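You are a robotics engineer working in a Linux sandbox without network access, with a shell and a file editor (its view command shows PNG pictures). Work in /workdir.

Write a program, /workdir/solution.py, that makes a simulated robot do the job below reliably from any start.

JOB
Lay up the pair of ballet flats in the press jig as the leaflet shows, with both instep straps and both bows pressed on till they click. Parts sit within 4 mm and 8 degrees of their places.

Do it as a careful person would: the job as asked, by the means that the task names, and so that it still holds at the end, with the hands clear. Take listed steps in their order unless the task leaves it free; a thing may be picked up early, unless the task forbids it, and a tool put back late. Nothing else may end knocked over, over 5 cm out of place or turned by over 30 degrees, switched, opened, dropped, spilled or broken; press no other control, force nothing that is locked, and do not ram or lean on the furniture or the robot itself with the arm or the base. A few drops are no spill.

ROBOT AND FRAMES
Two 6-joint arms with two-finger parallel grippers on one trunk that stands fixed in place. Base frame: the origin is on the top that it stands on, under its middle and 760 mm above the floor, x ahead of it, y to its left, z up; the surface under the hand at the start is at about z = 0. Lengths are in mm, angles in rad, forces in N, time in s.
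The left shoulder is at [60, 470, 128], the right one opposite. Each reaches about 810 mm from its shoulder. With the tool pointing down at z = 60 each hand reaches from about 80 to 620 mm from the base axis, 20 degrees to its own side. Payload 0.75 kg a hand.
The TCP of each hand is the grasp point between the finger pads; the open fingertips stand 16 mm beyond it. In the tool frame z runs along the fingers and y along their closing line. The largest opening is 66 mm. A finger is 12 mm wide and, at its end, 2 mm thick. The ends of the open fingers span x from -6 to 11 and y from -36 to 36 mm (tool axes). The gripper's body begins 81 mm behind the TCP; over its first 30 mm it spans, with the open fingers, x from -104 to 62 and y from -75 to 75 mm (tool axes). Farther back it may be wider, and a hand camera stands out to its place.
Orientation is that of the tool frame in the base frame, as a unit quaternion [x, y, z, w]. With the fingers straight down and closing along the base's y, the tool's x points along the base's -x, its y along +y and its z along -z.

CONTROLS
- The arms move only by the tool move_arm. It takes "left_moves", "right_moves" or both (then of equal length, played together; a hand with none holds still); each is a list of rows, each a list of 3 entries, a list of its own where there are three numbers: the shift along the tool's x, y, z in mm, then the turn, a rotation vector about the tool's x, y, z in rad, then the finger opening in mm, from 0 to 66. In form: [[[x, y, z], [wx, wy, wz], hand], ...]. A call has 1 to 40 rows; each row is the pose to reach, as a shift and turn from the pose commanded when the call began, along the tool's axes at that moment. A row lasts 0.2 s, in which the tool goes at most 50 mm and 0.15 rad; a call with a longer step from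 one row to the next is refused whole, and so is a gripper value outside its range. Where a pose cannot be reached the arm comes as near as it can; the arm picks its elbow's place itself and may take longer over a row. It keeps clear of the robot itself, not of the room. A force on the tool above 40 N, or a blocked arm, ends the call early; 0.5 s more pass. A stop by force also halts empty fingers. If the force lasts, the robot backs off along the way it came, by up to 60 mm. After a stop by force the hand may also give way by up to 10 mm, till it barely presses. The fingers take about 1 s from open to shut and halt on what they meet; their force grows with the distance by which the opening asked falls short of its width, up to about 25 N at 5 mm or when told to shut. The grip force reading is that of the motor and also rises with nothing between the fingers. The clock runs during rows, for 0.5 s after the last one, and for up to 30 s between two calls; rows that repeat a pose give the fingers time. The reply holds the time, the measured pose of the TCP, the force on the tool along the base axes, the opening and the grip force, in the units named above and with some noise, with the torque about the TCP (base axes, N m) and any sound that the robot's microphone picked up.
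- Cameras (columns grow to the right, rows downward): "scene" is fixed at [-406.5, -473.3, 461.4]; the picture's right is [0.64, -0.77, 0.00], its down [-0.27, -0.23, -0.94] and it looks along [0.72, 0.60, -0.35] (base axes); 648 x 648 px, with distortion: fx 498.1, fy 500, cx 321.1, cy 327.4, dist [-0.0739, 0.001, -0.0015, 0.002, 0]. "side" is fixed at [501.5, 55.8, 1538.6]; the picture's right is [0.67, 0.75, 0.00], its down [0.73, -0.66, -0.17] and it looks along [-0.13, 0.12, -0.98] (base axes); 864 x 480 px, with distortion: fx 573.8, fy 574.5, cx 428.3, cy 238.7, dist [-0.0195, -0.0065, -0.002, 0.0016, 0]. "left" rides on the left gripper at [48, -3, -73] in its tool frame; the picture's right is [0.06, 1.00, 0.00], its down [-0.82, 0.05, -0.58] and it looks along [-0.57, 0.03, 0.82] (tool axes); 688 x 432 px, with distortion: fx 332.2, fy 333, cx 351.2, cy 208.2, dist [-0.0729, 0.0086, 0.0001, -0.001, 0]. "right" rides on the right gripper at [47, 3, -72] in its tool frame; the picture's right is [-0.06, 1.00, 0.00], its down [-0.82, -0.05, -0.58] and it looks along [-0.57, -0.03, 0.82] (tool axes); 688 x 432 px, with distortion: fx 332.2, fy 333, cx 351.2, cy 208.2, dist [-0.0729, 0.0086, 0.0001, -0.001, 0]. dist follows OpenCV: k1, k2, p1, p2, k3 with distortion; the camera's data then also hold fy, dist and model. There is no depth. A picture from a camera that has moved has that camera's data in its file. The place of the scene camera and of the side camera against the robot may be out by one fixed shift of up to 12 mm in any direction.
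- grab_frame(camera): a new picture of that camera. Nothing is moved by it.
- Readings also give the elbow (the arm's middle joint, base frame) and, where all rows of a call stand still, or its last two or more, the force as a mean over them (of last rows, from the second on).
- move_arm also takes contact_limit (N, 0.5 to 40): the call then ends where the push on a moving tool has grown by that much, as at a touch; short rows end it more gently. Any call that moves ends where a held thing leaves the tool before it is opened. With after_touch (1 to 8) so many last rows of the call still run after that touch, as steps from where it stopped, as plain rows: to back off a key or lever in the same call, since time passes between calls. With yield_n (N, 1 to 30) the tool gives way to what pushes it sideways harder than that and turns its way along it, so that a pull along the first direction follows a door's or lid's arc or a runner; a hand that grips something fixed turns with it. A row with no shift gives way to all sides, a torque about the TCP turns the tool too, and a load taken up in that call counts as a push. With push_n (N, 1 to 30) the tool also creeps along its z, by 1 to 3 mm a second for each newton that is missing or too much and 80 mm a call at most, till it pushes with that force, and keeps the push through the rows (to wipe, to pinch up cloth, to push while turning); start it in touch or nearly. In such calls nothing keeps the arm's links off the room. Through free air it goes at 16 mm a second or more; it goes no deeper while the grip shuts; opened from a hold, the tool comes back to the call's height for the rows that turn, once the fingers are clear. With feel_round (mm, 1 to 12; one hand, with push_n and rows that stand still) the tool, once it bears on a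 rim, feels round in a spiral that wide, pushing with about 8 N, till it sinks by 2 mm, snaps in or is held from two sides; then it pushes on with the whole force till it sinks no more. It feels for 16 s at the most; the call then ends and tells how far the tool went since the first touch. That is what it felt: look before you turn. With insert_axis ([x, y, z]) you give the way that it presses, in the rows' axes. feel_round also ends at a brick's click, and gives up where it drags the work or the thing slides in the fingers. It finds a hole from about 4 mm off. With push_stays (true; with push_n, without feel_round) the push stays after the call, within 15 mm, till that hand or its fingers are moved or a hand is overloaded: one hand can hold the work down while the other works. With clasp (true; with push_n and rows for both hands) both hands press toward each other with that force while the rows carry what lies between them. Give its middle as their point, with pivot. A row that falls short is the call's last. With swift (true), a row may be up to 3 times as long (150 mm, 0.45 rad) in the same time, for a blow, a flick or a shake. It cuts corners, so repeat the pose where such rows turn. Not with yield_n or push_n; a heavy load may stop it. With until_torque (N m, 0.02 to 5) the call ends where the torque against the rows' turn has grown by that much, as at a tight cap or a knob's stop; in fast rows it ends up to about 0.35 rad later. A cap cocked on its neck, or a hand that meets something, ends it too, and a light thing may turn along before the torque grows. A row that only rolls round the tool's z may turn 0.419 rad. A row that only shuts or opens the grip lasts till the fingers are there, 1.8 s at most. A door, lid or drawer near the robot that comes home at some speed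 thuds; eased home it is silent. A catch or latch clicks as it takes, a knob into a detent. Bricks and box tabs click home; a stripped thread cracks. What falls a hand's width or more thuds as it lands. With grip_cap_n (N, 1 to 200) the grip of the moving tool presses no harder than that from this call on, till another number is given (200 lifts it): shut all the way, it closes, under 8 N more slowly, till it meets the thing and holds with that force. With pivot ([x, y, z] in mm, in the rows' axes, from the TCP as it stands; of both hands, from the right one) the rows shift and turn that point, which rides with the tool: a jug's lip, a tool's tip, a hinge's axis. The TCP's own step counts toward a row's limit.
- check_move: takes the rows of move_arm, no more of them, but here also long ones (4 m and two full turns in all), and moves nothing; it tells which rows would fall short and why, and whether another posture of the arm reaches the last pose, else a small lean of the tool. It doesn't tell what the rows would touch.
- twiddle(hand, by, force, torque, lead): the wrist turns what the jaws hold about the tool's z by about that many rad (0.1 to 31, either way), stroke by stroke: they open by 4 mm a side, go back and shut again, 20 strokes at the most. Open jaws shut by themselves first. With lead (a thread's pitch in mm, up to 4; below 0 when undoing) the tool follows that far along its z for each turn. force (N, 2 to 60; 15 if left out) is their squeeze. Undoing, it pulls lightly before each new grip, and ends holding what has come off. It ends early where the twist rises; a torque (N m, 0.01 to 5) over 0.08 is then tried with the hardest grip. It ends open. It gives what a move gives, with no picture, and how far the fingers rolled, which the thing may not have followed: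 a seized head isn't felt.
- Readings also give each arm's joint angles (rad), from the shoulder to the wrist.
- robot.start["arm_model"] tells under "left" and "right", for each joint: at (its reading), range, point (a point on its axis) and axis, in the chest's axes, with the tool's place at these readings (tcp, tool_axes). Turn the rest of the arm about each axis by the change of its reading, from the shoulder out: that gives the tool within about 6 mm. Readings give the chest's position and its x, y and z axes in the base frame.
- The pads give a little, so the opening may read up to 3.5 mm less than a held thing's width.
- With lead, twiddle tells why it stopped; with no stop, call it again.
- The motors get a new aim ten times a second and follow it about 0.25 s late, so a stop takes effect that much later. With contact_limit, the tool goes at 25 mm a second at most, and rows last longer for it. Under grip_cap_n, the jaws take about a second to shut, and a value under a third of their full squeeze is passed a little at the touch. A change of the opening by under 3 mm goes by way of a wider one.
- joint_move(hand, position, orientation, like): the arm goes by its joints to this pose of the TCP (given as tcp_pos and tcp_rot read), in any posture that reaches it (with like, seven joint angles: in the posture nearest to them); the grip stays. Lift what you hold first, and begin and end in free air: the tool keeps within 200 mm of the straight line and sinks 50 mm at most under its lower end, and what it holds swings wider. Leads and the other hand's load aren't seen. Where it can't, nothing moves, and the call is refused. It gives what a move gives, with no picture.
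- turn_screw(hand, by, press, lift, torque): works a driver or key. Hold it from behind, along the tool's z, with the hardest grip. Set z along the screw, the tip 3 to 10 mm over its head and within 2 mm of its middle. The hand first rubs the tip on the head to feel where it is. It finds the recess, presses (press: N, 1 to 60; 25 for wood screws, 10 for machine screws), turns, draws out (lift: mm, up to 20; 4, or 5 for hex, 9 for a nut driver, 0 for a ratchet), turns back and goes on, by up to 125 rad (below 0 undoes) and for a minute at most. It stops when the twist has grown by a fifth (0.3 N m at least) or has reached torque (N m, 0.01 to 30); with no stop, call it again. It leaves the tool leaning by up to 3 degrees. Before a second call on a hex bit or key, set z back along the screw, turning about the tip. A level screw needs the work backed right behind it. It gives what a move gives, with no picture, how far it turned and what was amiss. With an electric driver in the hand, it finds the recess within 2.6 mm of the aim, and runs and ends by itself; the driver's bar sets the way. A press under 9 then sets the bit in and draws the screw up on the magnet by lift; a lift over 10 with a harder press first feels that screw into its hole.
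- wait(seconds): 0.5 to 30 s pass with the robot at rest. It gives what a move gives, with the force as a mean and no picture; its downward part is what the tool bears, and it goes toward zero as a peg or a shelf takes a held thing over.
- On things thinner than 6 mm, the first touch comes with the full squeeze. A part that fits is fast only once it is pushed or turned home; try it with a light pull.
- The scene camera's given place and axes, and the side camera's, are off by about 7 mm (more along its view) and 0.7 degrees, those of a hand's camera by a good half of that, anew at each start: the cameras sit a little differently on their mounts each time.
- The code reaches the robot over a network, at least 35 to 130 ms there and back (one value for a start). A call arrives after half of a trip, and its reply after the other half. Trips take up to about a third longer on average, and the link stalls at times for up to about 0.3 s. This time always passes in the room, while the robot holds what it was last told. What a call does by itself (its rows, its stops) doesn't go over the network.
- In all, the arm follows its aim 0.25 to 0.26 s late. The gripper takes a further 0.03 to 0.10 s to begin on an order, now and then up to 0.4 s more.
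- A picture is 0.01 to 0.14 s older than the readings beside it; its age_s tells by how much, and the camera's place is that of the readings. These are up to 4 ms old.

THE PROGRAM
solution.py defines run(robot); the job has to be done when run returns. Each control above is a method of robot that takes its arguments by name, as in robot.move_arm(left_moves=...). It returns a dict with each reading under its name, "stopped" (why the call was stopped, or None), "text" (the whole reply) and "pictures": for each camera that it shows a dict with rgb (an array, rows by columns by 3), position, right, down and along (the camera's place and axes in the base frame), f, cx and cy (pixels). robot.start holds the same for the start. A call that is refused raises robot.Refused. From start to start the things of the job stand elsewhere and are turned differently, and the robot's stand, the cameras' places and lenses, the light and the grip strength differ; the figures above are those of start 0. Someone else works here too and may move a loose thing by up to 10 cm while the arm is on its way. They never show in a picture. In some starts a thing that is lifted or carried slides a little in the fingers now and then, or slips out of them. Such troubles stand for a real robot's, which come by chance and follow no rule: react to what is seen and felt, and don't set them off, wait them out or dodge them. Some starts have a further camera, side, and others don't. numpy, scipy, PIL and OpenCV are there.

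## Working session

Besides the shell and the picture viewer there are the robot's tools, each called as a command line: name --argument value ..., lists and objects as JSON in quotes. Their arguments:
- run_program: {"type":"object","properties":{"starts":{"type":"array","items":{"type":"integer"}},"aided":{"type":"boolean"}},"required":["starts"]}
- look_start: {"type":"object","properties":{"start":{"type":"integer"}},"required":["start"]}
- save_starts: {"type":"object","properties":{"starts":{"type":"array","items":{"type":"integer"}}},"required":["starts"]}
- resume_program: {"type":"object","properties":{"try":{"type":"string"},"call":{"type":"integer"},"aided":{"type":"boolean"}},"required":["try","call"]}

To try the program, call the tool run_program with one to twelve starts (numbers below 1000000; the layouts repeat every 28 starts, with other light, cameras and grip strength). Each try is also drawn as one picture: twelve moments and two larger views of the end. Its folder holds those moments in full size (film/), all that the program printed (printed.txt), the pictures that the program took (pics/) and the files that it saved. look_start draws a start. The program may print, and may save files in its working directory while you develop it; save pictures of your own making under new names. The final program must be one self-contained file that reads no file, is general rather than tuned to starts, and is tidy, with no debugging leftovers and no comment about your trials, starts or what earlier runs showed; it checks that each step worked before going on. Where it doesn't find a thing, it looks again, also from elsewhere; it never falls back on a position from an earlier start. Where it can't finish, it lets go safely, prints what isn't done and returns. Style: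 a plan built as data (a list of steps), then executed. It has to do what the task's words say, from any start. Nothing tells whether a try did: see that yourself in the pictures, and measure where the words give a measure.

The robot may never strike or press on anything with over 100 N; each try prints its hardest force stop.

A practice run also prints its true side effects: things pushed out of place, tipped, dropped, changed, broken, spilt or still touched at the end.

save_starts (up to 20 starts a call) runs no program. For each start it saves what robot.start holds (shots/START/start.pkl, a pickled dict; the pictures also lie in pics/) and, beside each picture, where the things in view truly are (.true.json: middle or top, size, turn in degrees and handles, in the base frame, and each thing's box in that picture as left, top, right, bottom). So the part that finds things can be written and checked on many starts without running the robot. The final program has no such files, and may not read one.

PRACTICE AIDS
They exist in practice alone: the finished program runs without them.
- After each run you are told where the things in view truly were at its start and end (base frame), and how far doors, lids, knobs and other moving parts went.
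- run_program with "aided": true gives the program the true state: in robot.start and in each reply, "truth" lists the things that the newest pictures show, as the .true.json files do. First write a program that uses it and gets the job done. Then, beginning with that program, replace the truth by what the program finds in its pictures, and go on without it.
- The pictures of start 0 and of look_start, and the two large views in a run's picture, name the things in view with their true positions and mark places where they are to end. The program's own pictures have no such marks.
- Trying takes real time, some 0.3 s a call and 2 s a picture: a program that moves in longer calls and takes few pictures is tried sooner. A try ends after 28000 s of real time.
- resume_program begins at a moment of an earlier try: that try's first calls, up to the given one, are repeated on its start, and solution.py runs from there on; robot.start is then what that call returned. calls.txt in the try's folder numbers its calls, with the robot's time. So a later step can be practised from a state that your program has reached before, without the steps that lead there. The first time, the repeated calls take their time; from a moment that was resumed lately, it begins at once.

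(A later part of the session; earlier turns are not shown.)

```bash
cd /workdir && cat src/l_worker.py
```

```text
# ---------------------------------------------------------------- the work

HOVER, STIFFNESS = 15.0, 8.0
PRESS_TRIES = [(0, 0), (0, 0), (1.2, 0), (-1.2, 0), (0, 1.1), (0, -1.1), (2.3, 0), (-2.3, 0), (1.3, 1.3), (-1.3, -1.3),
               (1.3, -1.3), (-1.3, 1.3)]
BENCH = Thing("bench", 1, pose())

# The action names a method of the worker; that makes one try and returns the steps that are to take this one's place.
Step = collections.namedtuple("Step", "action kind side", defaults=("", 0))


class Aim(collections.namedtuple("Aim", "base place stop")):
    """A place in the frame of another thing, and the height there below which no fingertip can go."""

    @property
    def target(self):
        return self.base.pose @ self.place

    def tool(self, load):
        T = self.target @ inv(load.pose)
        tips = carry(inv(self.base.pose) @ T, FINGERTIP + [[-5, 0, 0], [5, 0, 0]])
        return raised(T, max(self.stop + 0.4 - tips[:, 2].min(), 0))

    def turned_to(self, thing):
        """The same aim turned half round, if the thing is the same either way and lies nearer to that."""
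        turned = thing.kind in SAME_TURNED_ROUND and (inv(self.target) @ thing.pose)[0, 0] < 0
        return self._replace(place=self.place @ flat(0, 0, 0, np.pi * turned))

    def miss(self, arm):
        return misfit(arm.load, arm.tool @ arm.load.pose, self.target)[0]


class Worker:
    def __init__(self, robot):
        self.robot, self.world, self.dice = robot, World(), np.random.default_rng(1)
        self.arms = {hand: Arm(robot, self.world, hand) for hand in HANDS}
        self.casts, self.laid, self.phantoms = {}, {}, collections.defaultdict(list)
        self.bow_upside_down, self.work_disturbed = False, False

    def known(self, kind):
        return [thing for thing in self.world.all_of(kind) if thing not in self.laid.values()]

    def use(self, arm):
        """Gets the other arm out of the way."""
        for other in self.arms.values():
            if other is not arm:
                other.park()
        return arm

    # ------------------------------------------------------------ looking

    def look(self, arm, but=()):
        """Takes a picture, and with the known things in it makes sure of where the hand is."""
        picture = Picture(arm.picture(), self.casts[arm.hand])
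        sight = Sight(self.world, arm.hand, arm.q, picture, arm.width, self.dice)
        sight.follow_all(but)
        return sight

    def look_round(self, arm, turn):
        """Takes pictures all round an arm's base and of the middle of the bench, and finds the camera's mount."""
        side, shots = SIDE[arm.hand], []
        views = [down(*shoulder(arm.hand)[:2] + 190 * np.array([np.cos(b), np.sin(b)]), 325, b, -0.21)
                 for b in np.radians([-35, -70, -105, 0, 35, 70, 105]) * side + turn]
        views[3:3] = [down(230, 130 * side, 200, -0.44 * side), down(310, 190 * side, 170, -1.4 * side)]
        for T in views:
            arm.go_near(T)
            shots.append((arm.picture(), arm.q, arm.width))
        arm.set_opening(30)
        shots.append((arm.picture(), arm.q, arm.width))
        arm.set_opening(WIDE_OPEN)
        self.casts[arm.hand] = cast = np.median([unit(Picture.bench_colour(data["rgb"])) for data, _, _ in shots], 0)
        fingers = [(Picture(data, cast), Marks.of_fingers(opening)) for data, _, opening in (shots[5], shots[-1])]
        self.world.mounts[arm.hand] = fit_mount(fingers, arm.given_mount)
        return [Sight(self.world, arm.hand, q, Picture(data, cast), opening, self.dice) for data, q, opening in shots[:-1]]

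    def view_of(self, arm, point, height):
        out = point[:2] - shoulder(arm.hand)[:2]
        distance = np.linalg.norm(out)
        r = np.clip(distance - 0.3 * height + 25, 170, 640 - 0.65 * height)
        tilt = np.clip(np.arctan2(distance - r + 48, height + 73) - 0.32, -0.3, 0.3)
        return down(*shoulder(arm.hand)[:2] + out * r / distance, height, np.arctan2(out[1], out[0]), tilt)

    def nearest_arm(self, point):
        return self.arms["left" if point[1] > 0 else "right"]

    def search_views(self, side, around):
        """Ever more views of the bench: first round a place where a thing was, then of all that the arms can reach."""
        if around is not None:
            arm = self.nearest_arm(around)
            yield arm, self.view_of(arm, around, 240)
            for angle in np.arange(4) * np.pi / 2:
                yield arm, self.view_of(arm, around + 85 * np.array([np.cos(angle), np.sin(angle), 0]), 170)
        for hand in HANDS[::side]:
            for radius, bearings in ((500, range(-100, 61, 20)), (270, range(105, -106, -35))):
                for b in np.radians(bearings) * SIDE[hand]:
                    point = shoulder(hand) + radius * np.array([np.cos(b), np.sin(b), 0]) + self.dice.uniform(-30, 30, 3)
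                    yield self.arms[hand], self.view_of(self.arms[hand], point, 180)

    def look_closely(self, arm, thing, yaw, but=()):
        """Looks at a thing from above, towards this yaw, and drawn back so that all of it shows."""
        size = thing.size.max()
        middle = carry(thing.pose, (0, 0, thing.size[2] / 3))
        self.use(arm).go_near(down(*middle + [0, 0, 61 + 0.3 * size], yaw) @ pose((10 + 0.25 * size, 0, 0)))
        return self.look(arm, but)

    def looks_round(self, arm, thing, but=()):
        """Close sights of a thing from ever more sides."""
        out = thing.pose[:2, 3] - shoulder(arm.hand)[:2]
        bearing = np.arctan2(out[1], out[0])
        first = np.sign(wrap(heading(arm.tool) + np.pi - bearing)) or 1
        for turn in (0.7, -0.7, 1.7, -1.7, 0):
            with contextlib.suppress(Mishap):
                yield self.look_closely(arm, thing, bearing + first * turn, but)

    def examine(self, guess):
        """Looks closely at what may be a stray part; returns the way in which it lies, if any, with these sights."""
        def near(points):
            return np.linalg.norm(points[:, :2] - guess.pose[:2, 3], axis=1) < 15 + 0.2 * guess.size.max()

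        sights = list(itertools.islice(self.looks_round(self.nearest_arm(guess.pose[:3, 3]), guess), 3))
        found = strays(sights, guess.kind, guess.side, near)[:1]
        return [(sights, stray) for stray in found if stray.quality > 0.8 * LOOKS[guess.kind].quality]

    def loose(self, kind, side):
        return [thing for thing in self.known(kind) if thing.side == side or kind not in HANDED]

    def is_missing(self, kind, side):
        if kind in SEATS and kind not in HANDED:
            return len(self.world.all_of(kind)) < 2
        return not self.loose(kind, side)

    def in_the_open(self, points):
        return on_work_area(points) & (cell_distance(self.world, ring(points[:, :2], 0)) > 8)

    def search(self, kind, side):
        """Looks till a missing thing shows clearly; a doubtful one is taken only if there is no better anywhere."""
        def trust(stray):
            return stray.quality - 0.17 * sum(gap(stray.pose, T) < 15 for T in self.phantoms[kind])

        def worth(stray):
            return trust(stray) - 0.0005 * np.linalg.norm(stray.middle - self.world.lost.get(kind, stray.middle))

        examined, doubtful, clear = [], [], 0.95 * LOOKS[kind].quality
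        for arm, T in self.search_views(side, self.world.lost.get(kind)):
            with contextlib.suppress(Mishap):
                self.use(arm).go_near(T)
                sight = self.look(arm)
                if kind not in SEATS:
                    discover([sight], kind)
                for guess in strays([sight], kind, side, self.in_the_open)[:3] if kind in SEATS else ():
                    if guess.quality > 0.68 * clear and all(gap(guess.pose, T) > 15 for T in examined):
                        examined.append(guess.pose)
                        doubtful += self.examine(guess)
                        if doubtful and trust(doubtful[-1][1]) > clear:
                            adopt(*doubtful.pop())
                            break
            if not self.is_missing(kind, side):
                break
        if doubtful and self.is_missing(kind, side):
            adopt(*max(doubtful, key=lambda entry: worth(entry[1])))

    def find(self, kind, side):
        """A thing of this kind that is not laid yet: the one already at work on, else the one farthest to this side."""
        for thing in self.loose(kind, side):
            if thing.failures > 2:
                self.phantoms[kind].append(thing.pose)
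                self.world.lose(thing, thing.pose[:3, 3])
        if self.is_missing(kind, side):
            self.search(kind, side)
        if not self.loose(kind, side):
            for thing in self.known(kind):
                self.world.forget(thing)
            raise NotFound(f"no {kind} is to be seen")
        if not self.is_missing(kind, side):
            self.world.lost.pop(kind, None)
        return max(self.loose(kind, side), key=lambda thing: (thing.handled, thing.pose[1, 3] * side))

    def sits(self, thing, aim, slack, arm=None):
        """Whether a part is seen to sit in its place; what seems amiss is looked at from further sides."""
        aim, seen = aim.turned_to(thing), 0
        for sight in self.looks_round(arm or self.nearest_arm(aim.target[:3, 3]), thing, [thing]):
            seen += sight.follow(thing, SLID)
            across, high = misfit(thing, thing.pose, aim.target)
            if seen >= 2 and across < 2.2 + slack and high < 2.0 + slack:
                return True
        if not seen:
            self.world.lose(thing, thing.pose[:3, 3])
        return False

    # ------------------------------------------------------------ picking up and putting down

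    def pick(self, thing, hold):
        arm = self.use(hold.arm)
        try:
            self.reach_for(thing, hold)
            self.grasp(thing, hold)
        except Mishap:
            self.world.failed_holds.append((arm.hand, thing.pose @ hold.tool))
            thing.failures += 1
            raise
        self.world.take(arm.hand, arm.q, thing)
        arm.load, arm.hold, arm.held_width = thing, hold, arm.width
        self.centre_between_fingers(thing, hold)
        arm.rise(40)
        if thing.kind in LARGE_KINDS:
            self.look_with_load(arm)

    def reach_for(self, thing, hold):
        """Makes sure of a thing's place from ever nearer, and brings the open fingers exactly above their hold."""
        arm, grip, size = hold.arm, hold.grip, thing.size[0]
        over = max(thing.size[2] - grip.z, 0) + HOVER - 3
        arm.go_near(drawn_back(thing.pose @ hold.tool, 45 + 0.3 * size) @ pose((10 + 0.25 * size, 0, 0)))
        self.make_out(arm, thing, SLID, SHIFTED)
        arm.approach(arm.with_headroom(drawn_back(thing.pose @ hold.tool, over)), from_afar=True)
        self.make_out(arm, thing, SLID)
        arm.set_opening(grip.width + grip.gape)
        for turn in range(5):
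            across, high = misfit(thing, drawn_back(arm.tool, -over) @ inv(hold.tool), thing.pose)
            if across < 1.2 + 0.15 * turn and high < 6:
                break
            arm.approach(drawn_back(thing.pose @ hold.tool, over))

    def make_out(self, arm, thing, *extras):
        sight = self.look(arm, [thing])
        if not sight.follow(thing, *extras):
            self.world.lose(thing, thing.pose[:3, 3])
            raise Mishap(f"the {thing.kind} is not where it was")
        if thing.strayed and sight.shows_underside(thing):
            turn_over(sight, thing)
            raise Mishap(f"the {thing.kind} lies upside down")

    def grasp(self, thing, hold):
        """Comes down round a thing and shuts the fingers; a thin one is taken with the tips on what lies under it."""
        arm, grip, T = hold.arm, hold.grip, thing.pose @ hold.tool
        thing.handled, thing.relayed = True, False
        self.come_down(arm, drawn_back(T, 0.8 if grip.top - grip.z > 2.45 else -2.2))
        if arm.tool[2, 3] - T[2, 3] > 5:
            trouble = "the fingers do not get down round"
        else:
            arm.set_opening(0)
            trouble = None if -4.5 < arm.width - grip.width < 2.5 else f"the fingers shut to {arm.width:.0f} mm on"
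        if trouble or self.world.clicked:
            self.world.loosen(thing, SLID)
            arm.set_opening(max(grip.width + grip.gape, arm.width + 6))
            raise Mishap(f"{trouble or 'there is no need to lift'} the {thing.kind}")

    @staticmethod
    def come_down(arm, T):
        """Lowers the fingers till their height is right, or till they touch; then eases off if they press."""
        extra, free = 0.0, arm.push
        for _ in range(4):
            arm.lower(drawn_back(T, extra))
            miss = arm.tool[2, 3] - T[2, 3]
            if miss < 0.7 or arm.push > free + 5:
                break
            extra -= miss
        if arm.push > free + 9:
            arm.lower(drawn_back(T, extra + (arm.push - free - 4) / STIFFNESS))

    def centre_between_fingers(self, thing, hold):
        across = int(abs(hold.grip.turn) > 1)
        squeezed, held = spread(0.4, 0.3, 0.015, 0.05), spread(50, 50, 1, 0.015)
        squeezed[1 - across], held[1 - across], held[3 + across] = 2.0, 0.4, 0.02
        self.world.loosen(thing, squeezed)
        self.world.pin(thing, inv(hold.tool), held)

    def look_with_load(self, arm):
        if not arm.holds_load:
            raise Mishap(f"the {arm.load.kind} slipped out of the fingers")
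        sight = self.look(arm)
        if not sight.follow(arm.load, SLID, SWUNG):
            raise Mishap(f"the {arm.load.kind} does not show in the fingers")
        return sight

    def bring_near(self, arm, aim):
        arm.go_near(raised(aim.tool(arm.load), 70) @ pose((25, 0, 0)))
        fit = self.look_with_load(arm).fits.get(aim.base)
        if fit and fit.count > 50 and fit.quality < 0.3:
            self.work_disturbed = True
            raise Mishap(f"the {aim.base.kind} is not where it was")

    def line_up(self, arm, aim, from_afar):
        """Brings the load exactly above its aim."""
        arm.approach(raised(aim.tool(arm.load), HOVER), from_afar)
        self.look_with_load(arm)
        for turn in range(7):
            if aim.miss(arm) < 0.45 + 0.07 * turn:
                break
            arm.approach(raised(aim.tool(arm.load), HOVER))

    def put(self, arm, aim):
        """Brings the load down onto its aim, and sees that it has got there."""
        self.bring_near(arm, aim)
        for attempt in range(5):
            self.line_up(arm, aim, attempt == 0)
            arm.lower(aim.tool(arm.load))
            self.look_with_load(arm)
            if aim.miss(arm) < 1.2 + 0.3 * attempt:
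                return
            arm.rise(HOVER + 10)
        raise Mishap(f"the {arm.load.kind} does not come to its place")

    def press_on(self, arm, aim):
        """Presses the load onto its aim till it clicks; where it does not, tries again a little to the side."""
        self.bring_near(arm, aim)
        may_be_upside_down = arm.load.kind == "bow" and arm.load.strayed
        for attempt, (x, y) in enumerate(PRESS_TRIES[:4] if may_be_upside_down else PRESS_TRIES):
            beside = aim._replace(place=aim.place @ flat(x, y))
            self.line_up(arm, beside, attempt == 0)
            T = beside.tool(arm.load)
            for depth in range(0, 17, 2):
                arm.lower(raised(T, -depth))
                if self.world.clicked or arm.push > 17:
                    break
            if not self.world.clicked:
                self.work_disturbed = True
                arm.wait(1.0)
                arm.lower(raised(T, 2))
                arm.wait(0.5)
            if self.world.clicked:
                return
            arm.rise(HOVER + 10)
        self.bow_upside_down = may_be_upside_down and not self.world.clicked
        raise Mishap(f"the {arm.load.kind} does not click")

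    def release(self, arm, target):
        """Lets go of the load, which should come to rest at the target's height, and backs off upwards."""
        thing, arm.load = arm.load, None
        self.world.leave(arm.hand, arm.q, thing)
        thing.pose = raised(thing.pose, target[2, 3] - thing.pose[2, 3])
        self.world.loosen(thing, spread(0.8, 0.6, 0.02, 0.02))
        arm.set_opening(arm.width + 11)
        self.back_off(arm)

    @staticmethod
    def back_off(arm):
        arm.rise(arm.with_headroom(drawn_back(arm.tool, 35))[2, 3] - arm.tool[2, 3])
        if arm.width < WIDE_OPEN - 3:
            arm.set_opening(WIDE_OPEN)

    def relay(self, thing, target):
        """Sets a thing down, as upright as can be, on a free spot from which an arm can bring it to its target."""
        arms, tool = list(self.arms.values()), tool_on_part(thing, GRIPS[thing.kind][0], 0, 0)
        layers = sorted(arms, key=lambda arm: pose_cost(arm, thing, target @ tool, 0, False))
        layers = layers[:1] + [arm for arm in layers[1:] if pose_cost(arm, thing, target @ tool, 0, False) < 5]
        hold, spot = best_relay(holds_of(arms, thing, grips_of(thing), FETCHING_TILTS), thing, layers)
        if not hold:
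            thing.failures += 1
            raise Mishap(f"the {thing.kind} cannot be fetched from where it lies")
        self.pick(thing, hold)
        self.put(hold.arm, Aim(BENCH, spot, 0))
        self.release(hold.arm, spot)
        if thing.topple and thing.kind not in SNAPPING:
            self.world.lose(thing, spot[:3, 3])
        elif thing.topple:
            self.world.forget(thing)
            thing = come_to_rest(thing)
            self.world.add(hold.arm.hand, hold.arm.q, thing, spread(3, 0.4, 0.01, 0.05))
        thing.handled = thing.relayed = True

    def transfer(self, thing, hold, aim, slack):
        arm, snaps = hold.arm, thing.kind in SNAPPING
        self.pick(thing, hold)
        (self.press_on if snaps else self.put)(arm, aim)
        self.release(arm, aim.target)
        if not snaps and not self.sits(thing, aim, slack, arm):
            raise Mishap(f"the {thing.kind} does not sit in its place")

    def set_aside(self, arm):
        """Sets the load down on a free spot; since it may have swung in the fingers, it goes there high up."""
        thing, high = arm.load, 50 + 0.5 * arm.load.size.max()
        spots = sorted(free_spots([arm], thing)[:400], key=lambda entry: entry[0] + gap(entry[1], arm.tool) / 100)[:30]
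        spot = min(spots, key=lambda entry: entry[0] + pose_cost(arm, thing, entry[1] @ arm.hold.tool, arm.width))[1]
        thing.pose = inv(arm.hold.tool)
        T = Aim(BENCH, spot, 0).tool(thing)
        arm.rise(40)
        arm.go_near(raised(arm.tool, high - 30))
        arm.go_near(raised(T, high + 20))
        for height in np.arange(1, high, 5)[::-1]:
            arm.lower(raised(T, height))
            if arm.push > 11:
                break
        self.release(arm, spot)
        self.world.lose(thing, spot[:3, 3])

    def recover(self):
        """After a mishap: sets aside what is still held, notes what has fallen, and gets the hands clear."""
        for arm in self.arms.values():
            for last in (False, False, True):
                with contextlib.suppress(Mishap):
                    if arm.load:
                        arm.wait(1.0)
                        if arm.holds_load and not last:
                            self.set_aside(arm)
                            break
                        self.world.lose(arm.load, arm.tool[:3, 3])
                        arm.load = None
                    if not arm.parked:
                        self.back_off(arm)
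                    break
        self.work_disturbed |= self.world.clicked

    # ------------------------------------------------------------ the steps

    def aim_of(self, step):
        seat = SEATS[step.kind]
        base = self.laid.get((seat.base, step.side)) or self.find(seat.base, step.side)
        return Aim(base, place_of(step.kind, step.side), seat.stop)

    def cover(self, step, covered):
        for kind in COVERS.get(step.kind, ()):
            self.laid[kind, step.side].covered = covered

    def bring_along(self, thing):
        """What has clicked onto an upper is wherever that is."""
        for kind in SNAPPING if thing.kind == "upper" else ():
            if (kind, thing.side) in self.laid:
                place = lie_of(thing.kind, thing.side, thing.topple) @ place_of(kind, thing.side)
                self.world.seat(self.laid[kind, thing.side], thing, place, SEATED)

    def note_laid(self, step, thing):
        self.cover(step, True)
        self.laid[step.kind, step.side], self.world.clicked, self.world.failed_holds = thing, False, []
        self.bring_along(thing)
        return []

    def checks_due(self):
        """Steps that check all laid parts that show, for when something may have shifted the work."""
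        self.work_disturbed = False
        return [Step("check", *key) for key, thing in self.laid.items() if not thing.covered]

    def survey(self, step, slack):
        self.world.wipe()
        for arm in self.arms.values():
            arm.rise(max(290 - arm.tool[2, 3], 10))
            arm.park()
        sights = [sight for arm in self.arms.values() for sight in self.look_round(self.use(arm), 0.2 * np.sin(10 * slack))]
        take_stock(sights)
        for hand in HANDS:
            if agreement([sight for sight in sights if sight.hand == hand]) < 0.7 - slack / 2:
                raise Mishap(f"the pictures of the {hand} camera do not agree")
        return []

    def locate(self, step, slack):
        self.find(step.kind, 1)
        return []

    def lay(self, step, slack):
        """Makes one move with a part: into its place if it can go there at once, else to where it can."""
        aim, thing = self.aim_of(step), self.find(step.kind, step.side)
        off = misfit(thing, thing.pose, aim.turned_to(thing).target)[0]
        if self.world.clicked if step.kind in SNAPPING else off < 4 and not thing.topple and self.sits(thing, aim, slack):
            return self.note_laid(step, thing)
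        thing = self.find(step.kind, step.side)
        self.bring_along(thing)
        on_work = over(self.world.all_of("jig"), 15)(thing.middle[None])[0]
        if self.work_disturbed and not on_work:
            return self.checks_due() + [step]
        if self.bow_upside_down and step.kind == "bow":
            thing.topple, self.bow_upside_down = thing.topple or UPSIDE_DOWN, False
        self.work_disturbed |= on_work and off > 12
        direct = not thing.topple and not (self.work_disturbed and step.kind in COVERS)
        holds = holds_of(list(self.arms.values()), thing, GRIPS[step.kind][:1], TILTS) if direct else []
        choice = best_transfer(holds, thing, aim.target)
        if not choice or choice[0].cost > (20 if thing.relayed else 10):
            self.relay(thing, aim.target)
            return [step]
        self.transfer(thing, choice[0], aim._replace(place=aim.place @ choice[1]), slack)
        return self.note_laid(step, thing)

    def check(self, step, slack):
        """Has a laid part laid anew if it is clearly out of its place; what has clicked is fast unless it has popped."""
        fast = step.kind in SNAPPING and not self.world.popped
        if fast or self.sits(self.laid[step.kind, step.side], self.aim_of(step), slack + 1.4):
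            return []
        del self.laid[step.kind, step.side]
        self.cover(step, False)
        return [step._replace(action="lay")]

    def withdraw(self, step, slack):
        for arm in self.arms.values():
            arm.park()
        return []
```

```bash
cd /workdir && cat src/k_grips.py src/z_plan.py src/g_sight.py
```

```text
# ---------------------------------------------------------------- where parts go and how they are held

# For each kind: what it lies on, its place there for the left shoe, and the height below which no fingertip can go.
Seat = collections.namedtuple("Seat", "base x y z stop")
SEATS = {
    "heel": Seat("jig", HEEL_X, NEST[1], 10.0, 15.5),
    "sole": Seat("jig", *NEST, 18.0, 18.0),
    "shank": Seat("sole", SHANK_X, -0.2, 3.2, 7.0),
    "cushion": Seat("sole", CUSHION_X, -0.4, 3.2, 7.0),
    "insole": Seat("sole", 0, 0, 7.0, 13.2),
    "gel": Seat("insole", GEL_X, 0, 0, 2.7),
    "upper": Seat("sole", 0, 0, 9.7, 14.0),
    "strap": Seat("upper", *LEDGES, LEDGE_TOP, 10.0),
    "bow": Seat("upper", *STUD, STUD_TOP, 22.0),
}
COVERS = {"sole": ("heel",), "insole": ("shank", "cushion"), "upper": ("sole", "insole", "gel")}
SNAPPING = ("strap", "bow")

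# Where the fingertips go on a left part, how high they may be at most, the turn of their closing line from the part's
# y, the width that they meet, and by how much they open beyond it. The first grip of each kind is for laying it in; the
# others only serve to fetch it.
Grip = collections.namedtuple("Grip", "x y z top turn width gape", defaults=(12,))
GRIPS = {
    "heel": [Grip(7, 0, 1.8, 5.5, 0, 45.6), Grip(0, 0, 1.0, 5.5, np.pi / 2, 49.6)],
    "sole": [Grip(-25, 1.8, 2.6, 5.5, 0.03, 50.4), Grip(-62, 0, 2.6, 5.5, 0, 51.0), Grip(72, -2.2, 2.6, 5.5, -0.06, 59.0)],
    "shank": [Grip(0, 0, -1.5, 1, 0, 11.4), Grip(0, 0, -2, 1, np.pi / 2, 54)],
    "cushion": [Grip(0, 0, -1.6, 2.5, 0, 33.6), Grip(0, 0, -2, 2.5, np.pi / 2, 41.9)],
    "insole": [Grip(-25, 1.8, -2.2, 1.5, 0.03, 43.1), Grip(-62, 0, -2.2, 1.5, 0, 44.3), Grip(66, -1.8, -2.2, 1.5, -0.05, 56.5)],
    "gel": [Grip(0, 0, 0.3, 4, 0, 23.1), Grip(0, 0, 0, 4, np.pi / 2, 28.9)],
    "upper": [Grip(-34, 1.3, 10.0, 22, 0.02, 42.2), Grip(-62, 0, 10.0, 28, 0, 44.3), Grip(66, -1.8, 2.0, 6, -0.05, 56.0)],
    "strap": [Grip(0, 0, 4.0, 12, 0, 54.8), Grip(0, 0, 22, 27, np.pi / 2, 11.8)],
    "bow": [Grip(0, 0, 1.5, 6, 0, 36.3), Grip(0, 0, 1.0, 6, np.pi / 2, 10.6)],
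}
# A toppled part is turned up about the line between the fingers, which lies this high in it. It may be let go so many
# degrees short of upright, if it lay on an edge or upside down; a strap or a bow then only gets from its back to its edge.
Righting = collections.namedtuple("Righting", "axle short_from_edge short_from_back", defaults=(70, 80))
RIGHTING = {"heel": Righting(3.7), "sole": Righting(6.5, 38, 76), "shank": Righting(0.6), "cushion": Righting(1.9),
            "insole": Righting(1.2), "gel": Righting(2.8), "upper": Righting(10, 38, 76), "strap": Righting(6, 15, 105),
            "bow": Righting(4.4, 15, 105)}
TILTS = np.radians([0, 8, -8, 16, -16, 26, -26])
FETCHING_TILTS = np.radians([0, 8, -8, 16, -16, 26, -26, 36, -36, 50, -42])
Hold = collections.namedtuple("Hold", "cost arm grip tool")


def place_of(kind, side):
    """Where a part belongs, in the frame of what it lies on."""
    seat = SEATS[kind]
    return flat(seat.x, seat.y * side, seat.z)


def toppled_grip(thing, grip):
    """What becomes of a grip when the part has toppled; a long one on its side is held by its upper wall."""
    if thing.topple in ON_SIDE and thing.kind in HANDED:
        wall = thing.points[np.abs(thing.points[:, 0] - grip.x) < 8]
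        _, y, z = wall[wall[:, 2] > wall[:, 2].max() - 10].T
        return Grip(grip.x, thing.side * (y.min() + y.max()) / 2, z.max() - 10, z.max() - 6, 0, np.ptp(y), 16)
    x, y, z = carry(lie_of(thing.kind, thing.side, thing.topple), (grip.x, grip.y * thing.side, RIGHTING[thing.kind].axle))
    return grip._replace(x=x, y=y * thing.side, z=z - 4.2, top=z, turn=-grip.turn)


def grips_of(thing):
    grips, lengthwise = GRIPS[thing.kind], thing.topple in ON_SIDE and thing.kind not in HANDED
    return [toppled_grip(thing, grip) for grip in grips if (grip.turn > 1) == lengthwise] if thing.topple else grips


def tool_on_part(thing, grip, flip, tilt):
    """The tool's pose in the part's frame."""
    return down(grip.x, grip.y * thing.side, grip.z + 5 * abs(np.sin(tilt)), grip.turn * thing.side + flip, tilt) @ pose(-FINGERTIP)


def neighbours(world, thing, T):
    return [other for other in world.things if other is not thing and not other.holder and gap(other.pose, T) < 330]


def free_grip(world, thing, grip, tool):
    """A grip and its tool, moved up as far as what lies under the fingertips makes needful; narrower, if that is a ledge."""
    T = thing.pose @ tool
    tips = [(x, y * (grip.width / 2 + out), 0) for out in (1.5, 4, 7.5) for x in (-4, 0, 4) for y in (1, -1)]
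    tips = carry(T @ pose(FINGERTIP), tips)
    lifts = np.maximum(ground(neighbours(world, thing, T), tips) + 0.2 - tips[:, 2], 0).reshape(3, -1).max(1)
    grip = grip._replace(z=grip.z + lifts.max() * thing.pose[2, 2], gape=6.5 if lifts[2] < lifts[1] - 1 else grip.gape)
    return grip, inv(thing.pose) @ raised(T, lifts.max())


def distrust(arm, T):
    """The cost of a hold for being like those that have failed: along the same line, or even from the same side."""
    turns = [(hand, inv(failed) @ T) for hand, failed in arm.world.failed_holds if gap(failed, T) < 22]
    return sum(3 + 3 * (hand == arm.hand and turn[0, 0] > 0.9) for hand, turn in turns if abs(turn[1, 1]) > 0.8)


def holds_of(arms, thing, grips, tilts):
    """The ways in which the arms could take hold of a thing where it lies, the cheapest first."""
    holds = []
    for wanted, flip, tilt in itertools.product(grips, (0, np.pi), tilts):
        grip, tool = free_grip(arms[0].world, thing, wanted, tool_on_part(thing, wanted, flip, tilt))
        T = thing.pose @ tool
        cost = 3 * (abs(tilt) + np.pi - lean(T)) + 12 * T[2, 1] ** 2 + 5 * max(grip.z - grip.top, 0)
        cost += min(grip.z - wanted.z, 3) ** 2 / 4 + 4 * (abs(grip.x) > 40)
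        holds += [Hold(cost + distrust(arm, T) + pose_cost(arm, thing, T, grip.width + grip.gape), arm, grip, tool) for arm in arms]
    return sorted((hold for hold in holds if hold.cost < np.inf), key=lambda hold: hold.cost)


def pose_cost(arm, thing, T, opening, among_things=True):
    """How awkward a pose of the tool is: near the end of the arm's range, or close to other things."""
    world, hand = arm.world, arm.hand
    q, above = world.joints(hand, T), world.joints(hand, raised(T, 40))
    if not (arm.allows(q, 0.03) and arm.allows(above, 0.03)) or room_among([], placed(T, BODY_BALLS)) < 2:
        return np.inf
    fingers = finger_balls(min(opening, WIDE_OPEN))
    room = min(room_for_arm(world, hand, posture, fingers) for posture in (q, above))
    if room < 4:
        return np.inf
    cost = (max(30 - room, 0) / 12) ** 2 + max(1.1 - q[2], 0) ** 2 * 6 + max(q[2] - 2.5, 0) * 2
    cost += max(abs(q[3]) - 1.2, 0) * 3 + max(0.7 - q[4], 0) * 6
    if among_things:
        near = neighbours(world, thing, T)
        cost += 1.5 * clash(near, placed(T, fingers[fingers[:, 2] < 10])) + 20 * clash(near, placed(T, BODY_BALLS + [0, 0, 0, 3]))
    return cost


def ways_to_lie(thing, hold):
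    """How a held thing can be set down on a target, each with a cost; a toppled one as far turned up as can be."""
    if not thing.topple:
        return [(0, flat(0, 0, 0, turn)) for turn in ((0, np.pi) if thing.kind in SAME_TURNED_ROUND else (0,))]
    whole, ways = abs(sum(thing.topple)), []
    for short, way in itertools.product(np.arange(0, RIGHTING[thing.kind][whole // 90], 4), (1, -1)[:whole // 90]):
        lie = resting(thing.points, way * (short / whole - 1) * np.array(thing.topple))
        if room_among([], placed(lie @ hold.tool, BODY_BALLS)) > 2.5:
            ways.append((short / 3, lie))
    return ways[:12:4] or [(whole / 3 + 5, np.eye(4))]


def come_to_rest(thing):
    """The thing as it will lie once it has rolled onto its nearest face."""
    part = thing.on_nearest_face()
    return Thing(part.kind, part.side, flat(*thing.middle[:2], 0, heading(part.pose)), part.topple)


def best_transfer(holds, thing, target, among_things=False):
    """The cheapest of these holds for bringing a thing to a target, and how the thing then lies on that."""
    options = []
    for hold in holds:
        for extra, lie in ways_to_lie(thing, hold):
            T = lie @ hold.tool
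            cost = hold.cost + extra + pose_cost(hold.arm, thing, target @ T, hold.grip.width + hold.grip.gape, among_things)
            if cost < np.inf:
                options.append((hold._replace(cost=cost + 0.8 * (T[0, 0] > 0)), lie))
    return min(options, key=lambda option: option[0].cost, default=None)


def misfit(thing, T, target):
    """For a thing at T: how far its corners lie from their places in plan, and how high above them."""
    corners = load_balls(thing, T) - load_balls(thing, target)
    return np.linalg.norm(corners[:, :2], axis=1).max(), corners[:, 2].max()


def free_spots(arms, thing):
    """Poses on the bench that these arms reach and where a thing has room, each with a cost; the cheapest first."""
    world, (x, y, yaw) = arms[0].world, np.mgrid[70:451:20, -600:601:20, -2:2.1:2 / 3].reshape(3, -1)
    half = max(thing.size[0] / 2 - 35, 0)
    line = (x + 1j * y + np.exp(1j * yaw) * np.linspace(-half, half, 5)[:, None]).ravel()
    points = np.c_[line.real, line.imag, np.full(len(line), 5.0)]
    distances = [thing_distance(other, points) for other in world.things if other is not thing]
    distances += [np.linalg.norm(points[:, :2] - around[:2], axis=1) - 70 for around in world.lost.values()]
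    distances += [cell_distance(world, points)] + [base_distance(hand, points) - 20 for hand in HANDS]
    room = np.min(distances, axis=0).reshape(5, -1).min(0)
    reach = np.array([np.hypot(x - shoulder(arm.hand)[0], y - shoulder(arm.hand)[1]) for arm in arms])
    cost = np.maximum(90 - room, 0) / 10 + reach.max(0) / 100 + 0.1 * np.abs(yaw)
    fitting = np.flatnonzero((room > 44) & (reach.min(0) > 220) & (reach.max(0) < 570))
    return [(cost[k], flat(x[k], y[k], 0, yaw[k])) for k in fitting[np.argsort(cost[fitting])]]


def best_relay(holds, thing, layers):
    """One of these holds, and a pose on a free spot to which it brings a thing so that one of the layers reaches it."""
    options = []
    for arm in {hold.arm.hand: hold.arm for hold in holds}.values():
        own = sorted((hold for hold in holds if hold.arm is arm), key=lambda hold: hold.cost + ways_to_lie(thing, hold)[0][0])[:6]
        spots = free_spots([arm] if arm in layers or thing.topple else [arm, layers[0]], thing)
        for cost, spot in spots[:20] + spots[20::len(spots) // 20 + 1]:
            choice = best_transfer(own, thing, spot, True)
            if choice:
                options.append((cost + choice[0].cost, choice[0], spot @ choice[1]))
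    return min(options, key=lambda option: option[0], default=(np.inf, None, None))[1:]


# ---------------------------------------------------------------- the plan

LEAFLET_ORDER = ("heel", "sole", "shank", "cushion", "insole", "gel", "upper", "strap", "bow")
PLAN = ([Step("survey"), Step("locate", "jig"), Step("locate", "leaflet")]
        + [Step("lay", kind, side) for kind in LEAFLET_ORDER for side in (1, -1)]
        + [Step("check", kind, side) for side in (-1, 1) for kind in ("upper", "strap", "bow")])
MOST_TRIES = 12


def told(step):
    return " ".join(filter(None, (step.action, {1: "left", -1: "right"}.get(step.side), step.kind)))


def carry_out(worker, plan):
    """Works through the steps, each with more slack for every new try, and returns those that are not done."""
    todo, tries = list(plan), collections.Counter()
    while todo and tries[todo[0]] < MOST_TRIES:
        step = todo[0]
        try:
            todo[:1] = getattr(worker, step.action)(step, slack=0.2 * tries[step])
        except Exception as mishap:
            print(f"{told(step)}: {mishap}")
            worker.recover()
            tries[step] += 3 * isinstance(mishap, NotFound)
        tries[step] += 1
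    return todo


def run(robot):
    worker = Worker(robot)
    left = carry_out(worker, PLAN) + carry_out(worker, [Step("withdraw")])
    print("Not done: " + "; ".join(map(told, left)) if left else "Both shoes are laid up.")


# ---------------------------------------------------------------- following things in a picture

def grey_on_grey(thing):
    """Whether a shank has got onto the bench, where its glints and its shadow pass for its edges."""
    return thing.kind == "shank" and thing.handled and not thing.holder and thing.pose[2, 3] < PLATE_TOP + 2


class Sight:
    """One picture of a hand's camera, with the joint readings and the opening at which it was taken."""

    def __init__(self, world, hand, q, picture, opening, dice):
        self.world, self.hand, self.q, self.picture, self.dice = world, hand, q, picture, dice
        self.fits = {}
        picture.hide_fingers(world.mounts[hand], opening)

    @property
    def camera(self):
        return self.world.tool(self.hand, self.q) @ self.world.mounts[self.hand]

    @property
    def things(self):
        return [thing for thing in self.world.things if {thing.holder, thing.finder} <= {None, self.hand}]

    def expected(self, thing):
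        return inv(self.world.mounts[self.hand] if thing.holder else self.camera) @ thing.pose

    def share_shown(self, thing):
        points = probes_of("leaflet")[0][0] if thing.kind == "leaflet" else thing.points
        return self.picture.shows(carry(self.expected(thing), points)).mean()

    def size_shown(self, thing):
        return self.share_shown(thing) * thing.size[:2].sum() / np.linalg.norm(self.expected(thing)[:3, 3])

    def cover(self, thing, material=None):
        """The pixels on which a thing should show, with a small margin; if it has this material, only those of it."""
        mask, T = np.zeros_like(self.picture.clear), self.expected(thing)
        shapes = [face for mesh in thing.meshes if mesh.material == material
                  for face in carry(T, mesh.points)[mesh.faces] if np.linalg.det(face) < 0] or [carry(T, thing.points)]
        if thing.kind == "leaflet":
            shapes = [np.linspace(shapes[0][:4], np.roll(shapes[0][:4], 1, 0), 20).reshape(-1, 3)]
        for points in (points[points[:, 2] > 10] for points in shapes):
            if len(points) > 2:
                cv2.fillConvexPoly(mask, cv2.convexHull(np.int32(self.picture.pixels(points).round())), 1)
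        return cv2.dilate(mask, np.ones((5, 5))) > 0

    def heights(self, pixels):
        """The heights of what should show at these pixels."""
        camera, rays = self.camera, self.picture.rays(pixels)
        pieces = [piece for thing in self.things if thing.kind != "leaflet" and self.share_shown(thing) > 0
                  for piece in pieces_of(thing.meshes, self.expected(thing))]
        depth = np.minimum(cast_rays(pieces, rays)[0], 1e4)
        return np.maximum(carry(camera, rays * depth[:, None])[:, 2], 0)

    def shows_underside(self, thing):
        """Whether a part that is taken to be upright is plain where its pins or its rib should show."""
        if thing.kind not in RELIEF or thing.topple:
            return False
        *halves, height = RELIEF[thing.kind]
        grid = np.meshgrid(*[np.arange(-half, half + 0.1, 0.5) for half in halves], height)
        points = carry(self.expected(thing), np.dstack(grid))
        shade = np.log(self.picture.colours(points).sum(2) + 24)
        contrast = np.percentile(np.abs(gaussian_filter(shade, 1) - gaussian_filter(shade, 3)), 99)
        return contrast < 0.06 and self.picture.shows(points).all()

    def sunk(self, thing):
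        """By how much a thin thing is supposed to lie below what bears it, which would hide it."""
        if thing.holder or thing.size[2] > 6:
            return 0.0
        points = carry(thing.pose, thing.points[::len(thing.points) // 12] * [0.7, 0.7, 0])
        others = [other for other in self.things if other is not thing and not other.holder and gap(other.pose, thing.pose) < 130]
        depth = np.median(ground(others, points) - points[:, 2])
        return depth if 0 < depth < 5 else 0.0

    def others(self, thing):
        """The pieces of the other things that may lie before or behind this one."""
        def box(points):
            xy = points[:, :2] / np.maximum(points[:, 2:], 1e-3)
            return xy.min(0), xy.max(0)

        low, high = box(carry(self.expected(thing), thing.points))
        pieces, lowered = [], pose(self.expected(thing)[:3, 2] * -self.sunk(thing))
        for other in self.things:
            if other is not thing:
                T = lowered @ self.expected(other)
                points = carry(T, other.points)
                start, end = box(points)
                if points[:, 2].max() > 10 and (start < high + 0.05).all() and (end > low - 0.05).all():
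                    pieces += pieces_of(other.meshes, T)
        return pieces

    def fit(self, thing, extra=np.zeros(6)):
        """Fits a thing near its expected pose, which may be out by an extra doubt; tells how great a surprise that is."""
        self.world.wander(self.hand, self.q)
        _, slopes = self.world.in_tool(self.hand, self.q, thing)
        expected = self.expected(thing)
        narrow = slopes @ self.world.covariance @ slopes.T + self.floor(thing, expected)
        wide = narrow + np.diag(extra ** 2)
        fit = Fit(self.picture, thing.meshes, expected, wide, self.others(thing), self.dice)
        step = pose_step(inv(expected) @ fit.pose)
        fit.surprise, fit.jump = step @ np.linalg.solve(wide, step), step @ np.linalg.solve(narrow, step)
        return fit

    @staticmethod
    def floor(thing, T, extra_blur=0.0):
        """The covariance that no number of marks brings down, since shapes and edges are only known so well."""
        size = thing.size[:2]
        ray = inv(T)[:3, 3]
        blur = 0.1 + 0.0006 * np.linalg.norm(ray) + extra_blur
        floor = np.diag(np.r_[[blur] * 3, 3 * blur / size[1], 3 * blur / size[0], 1.5 * blur / size.max()] ** 2)
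        floor[:3, :3] += np.outer(ray, ray) * (2 * blur / size.mean()) ** 2
        return floor

    def take_in(self, thing, fit):
        _, slopes = self.world.in_tool(self.hand, self.q, thing)
        pull = fit.information @ pose_step(inv(self.expected(thing)) @ fit.pose) + fit.pull
        damping = np.linalg.inv(np.eye(6) + fit.information @ self.floor(thing, fit.pose, 0.5 * grey_on_grey(thing)))
        self.world.update(slopes, damping @ fit.information, damping @ pull)

    def follow(self, thing, *extras, limit=30):
        """Looks for a thing where it is expected, then ever farther off, and takes in what is seen."""
        extra, fit = None, self.fit(thing)
        for doubt in extras:
            if fit.quality > LOOKS[thing.kind].quality + 0.1 and fit.surprise < 12:
                break
            other = self.fit(thing, doubt)
            if other.surprise < 30 and (other.quality > fit.quality + 0.04 or fit.surprise > 12):
                extra, fit = doubt, other
        self.fits[thing] = fit
        if fit.quality < (0.5 if grey_on_grey(thing) else 0.75) * LOOKS[thing.kind].quality or fit.surprise > limit:
            return False
        if extra is not None and fit.jump > 12:
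            self.world.loosen(thing, extra)
        self.take_in(thing, fit)
        return True

    def follow_all(self, but=(), most=5):
        """Follows the things that show largest; those that are not quite where the others suggest may have slid."""
        things = [thing for thing in self.things if not thing.holder and not thing.covered and thing not in but]
        things = [thing for thing in things if thing.kind != "leaflet" and self.share_shown(thing) > 0.2]
        things = sorted(things, key=self.size_shown, reverse=True)[:most]
        agreed = [thing for thing in things if self.follow(thing, limit=12)]
        for thing in things:
            if self.fits[thing].surprise > 12:
                self.follow(thing, *[SLID] * bool(agreed and thing.kind in SEATS))
```

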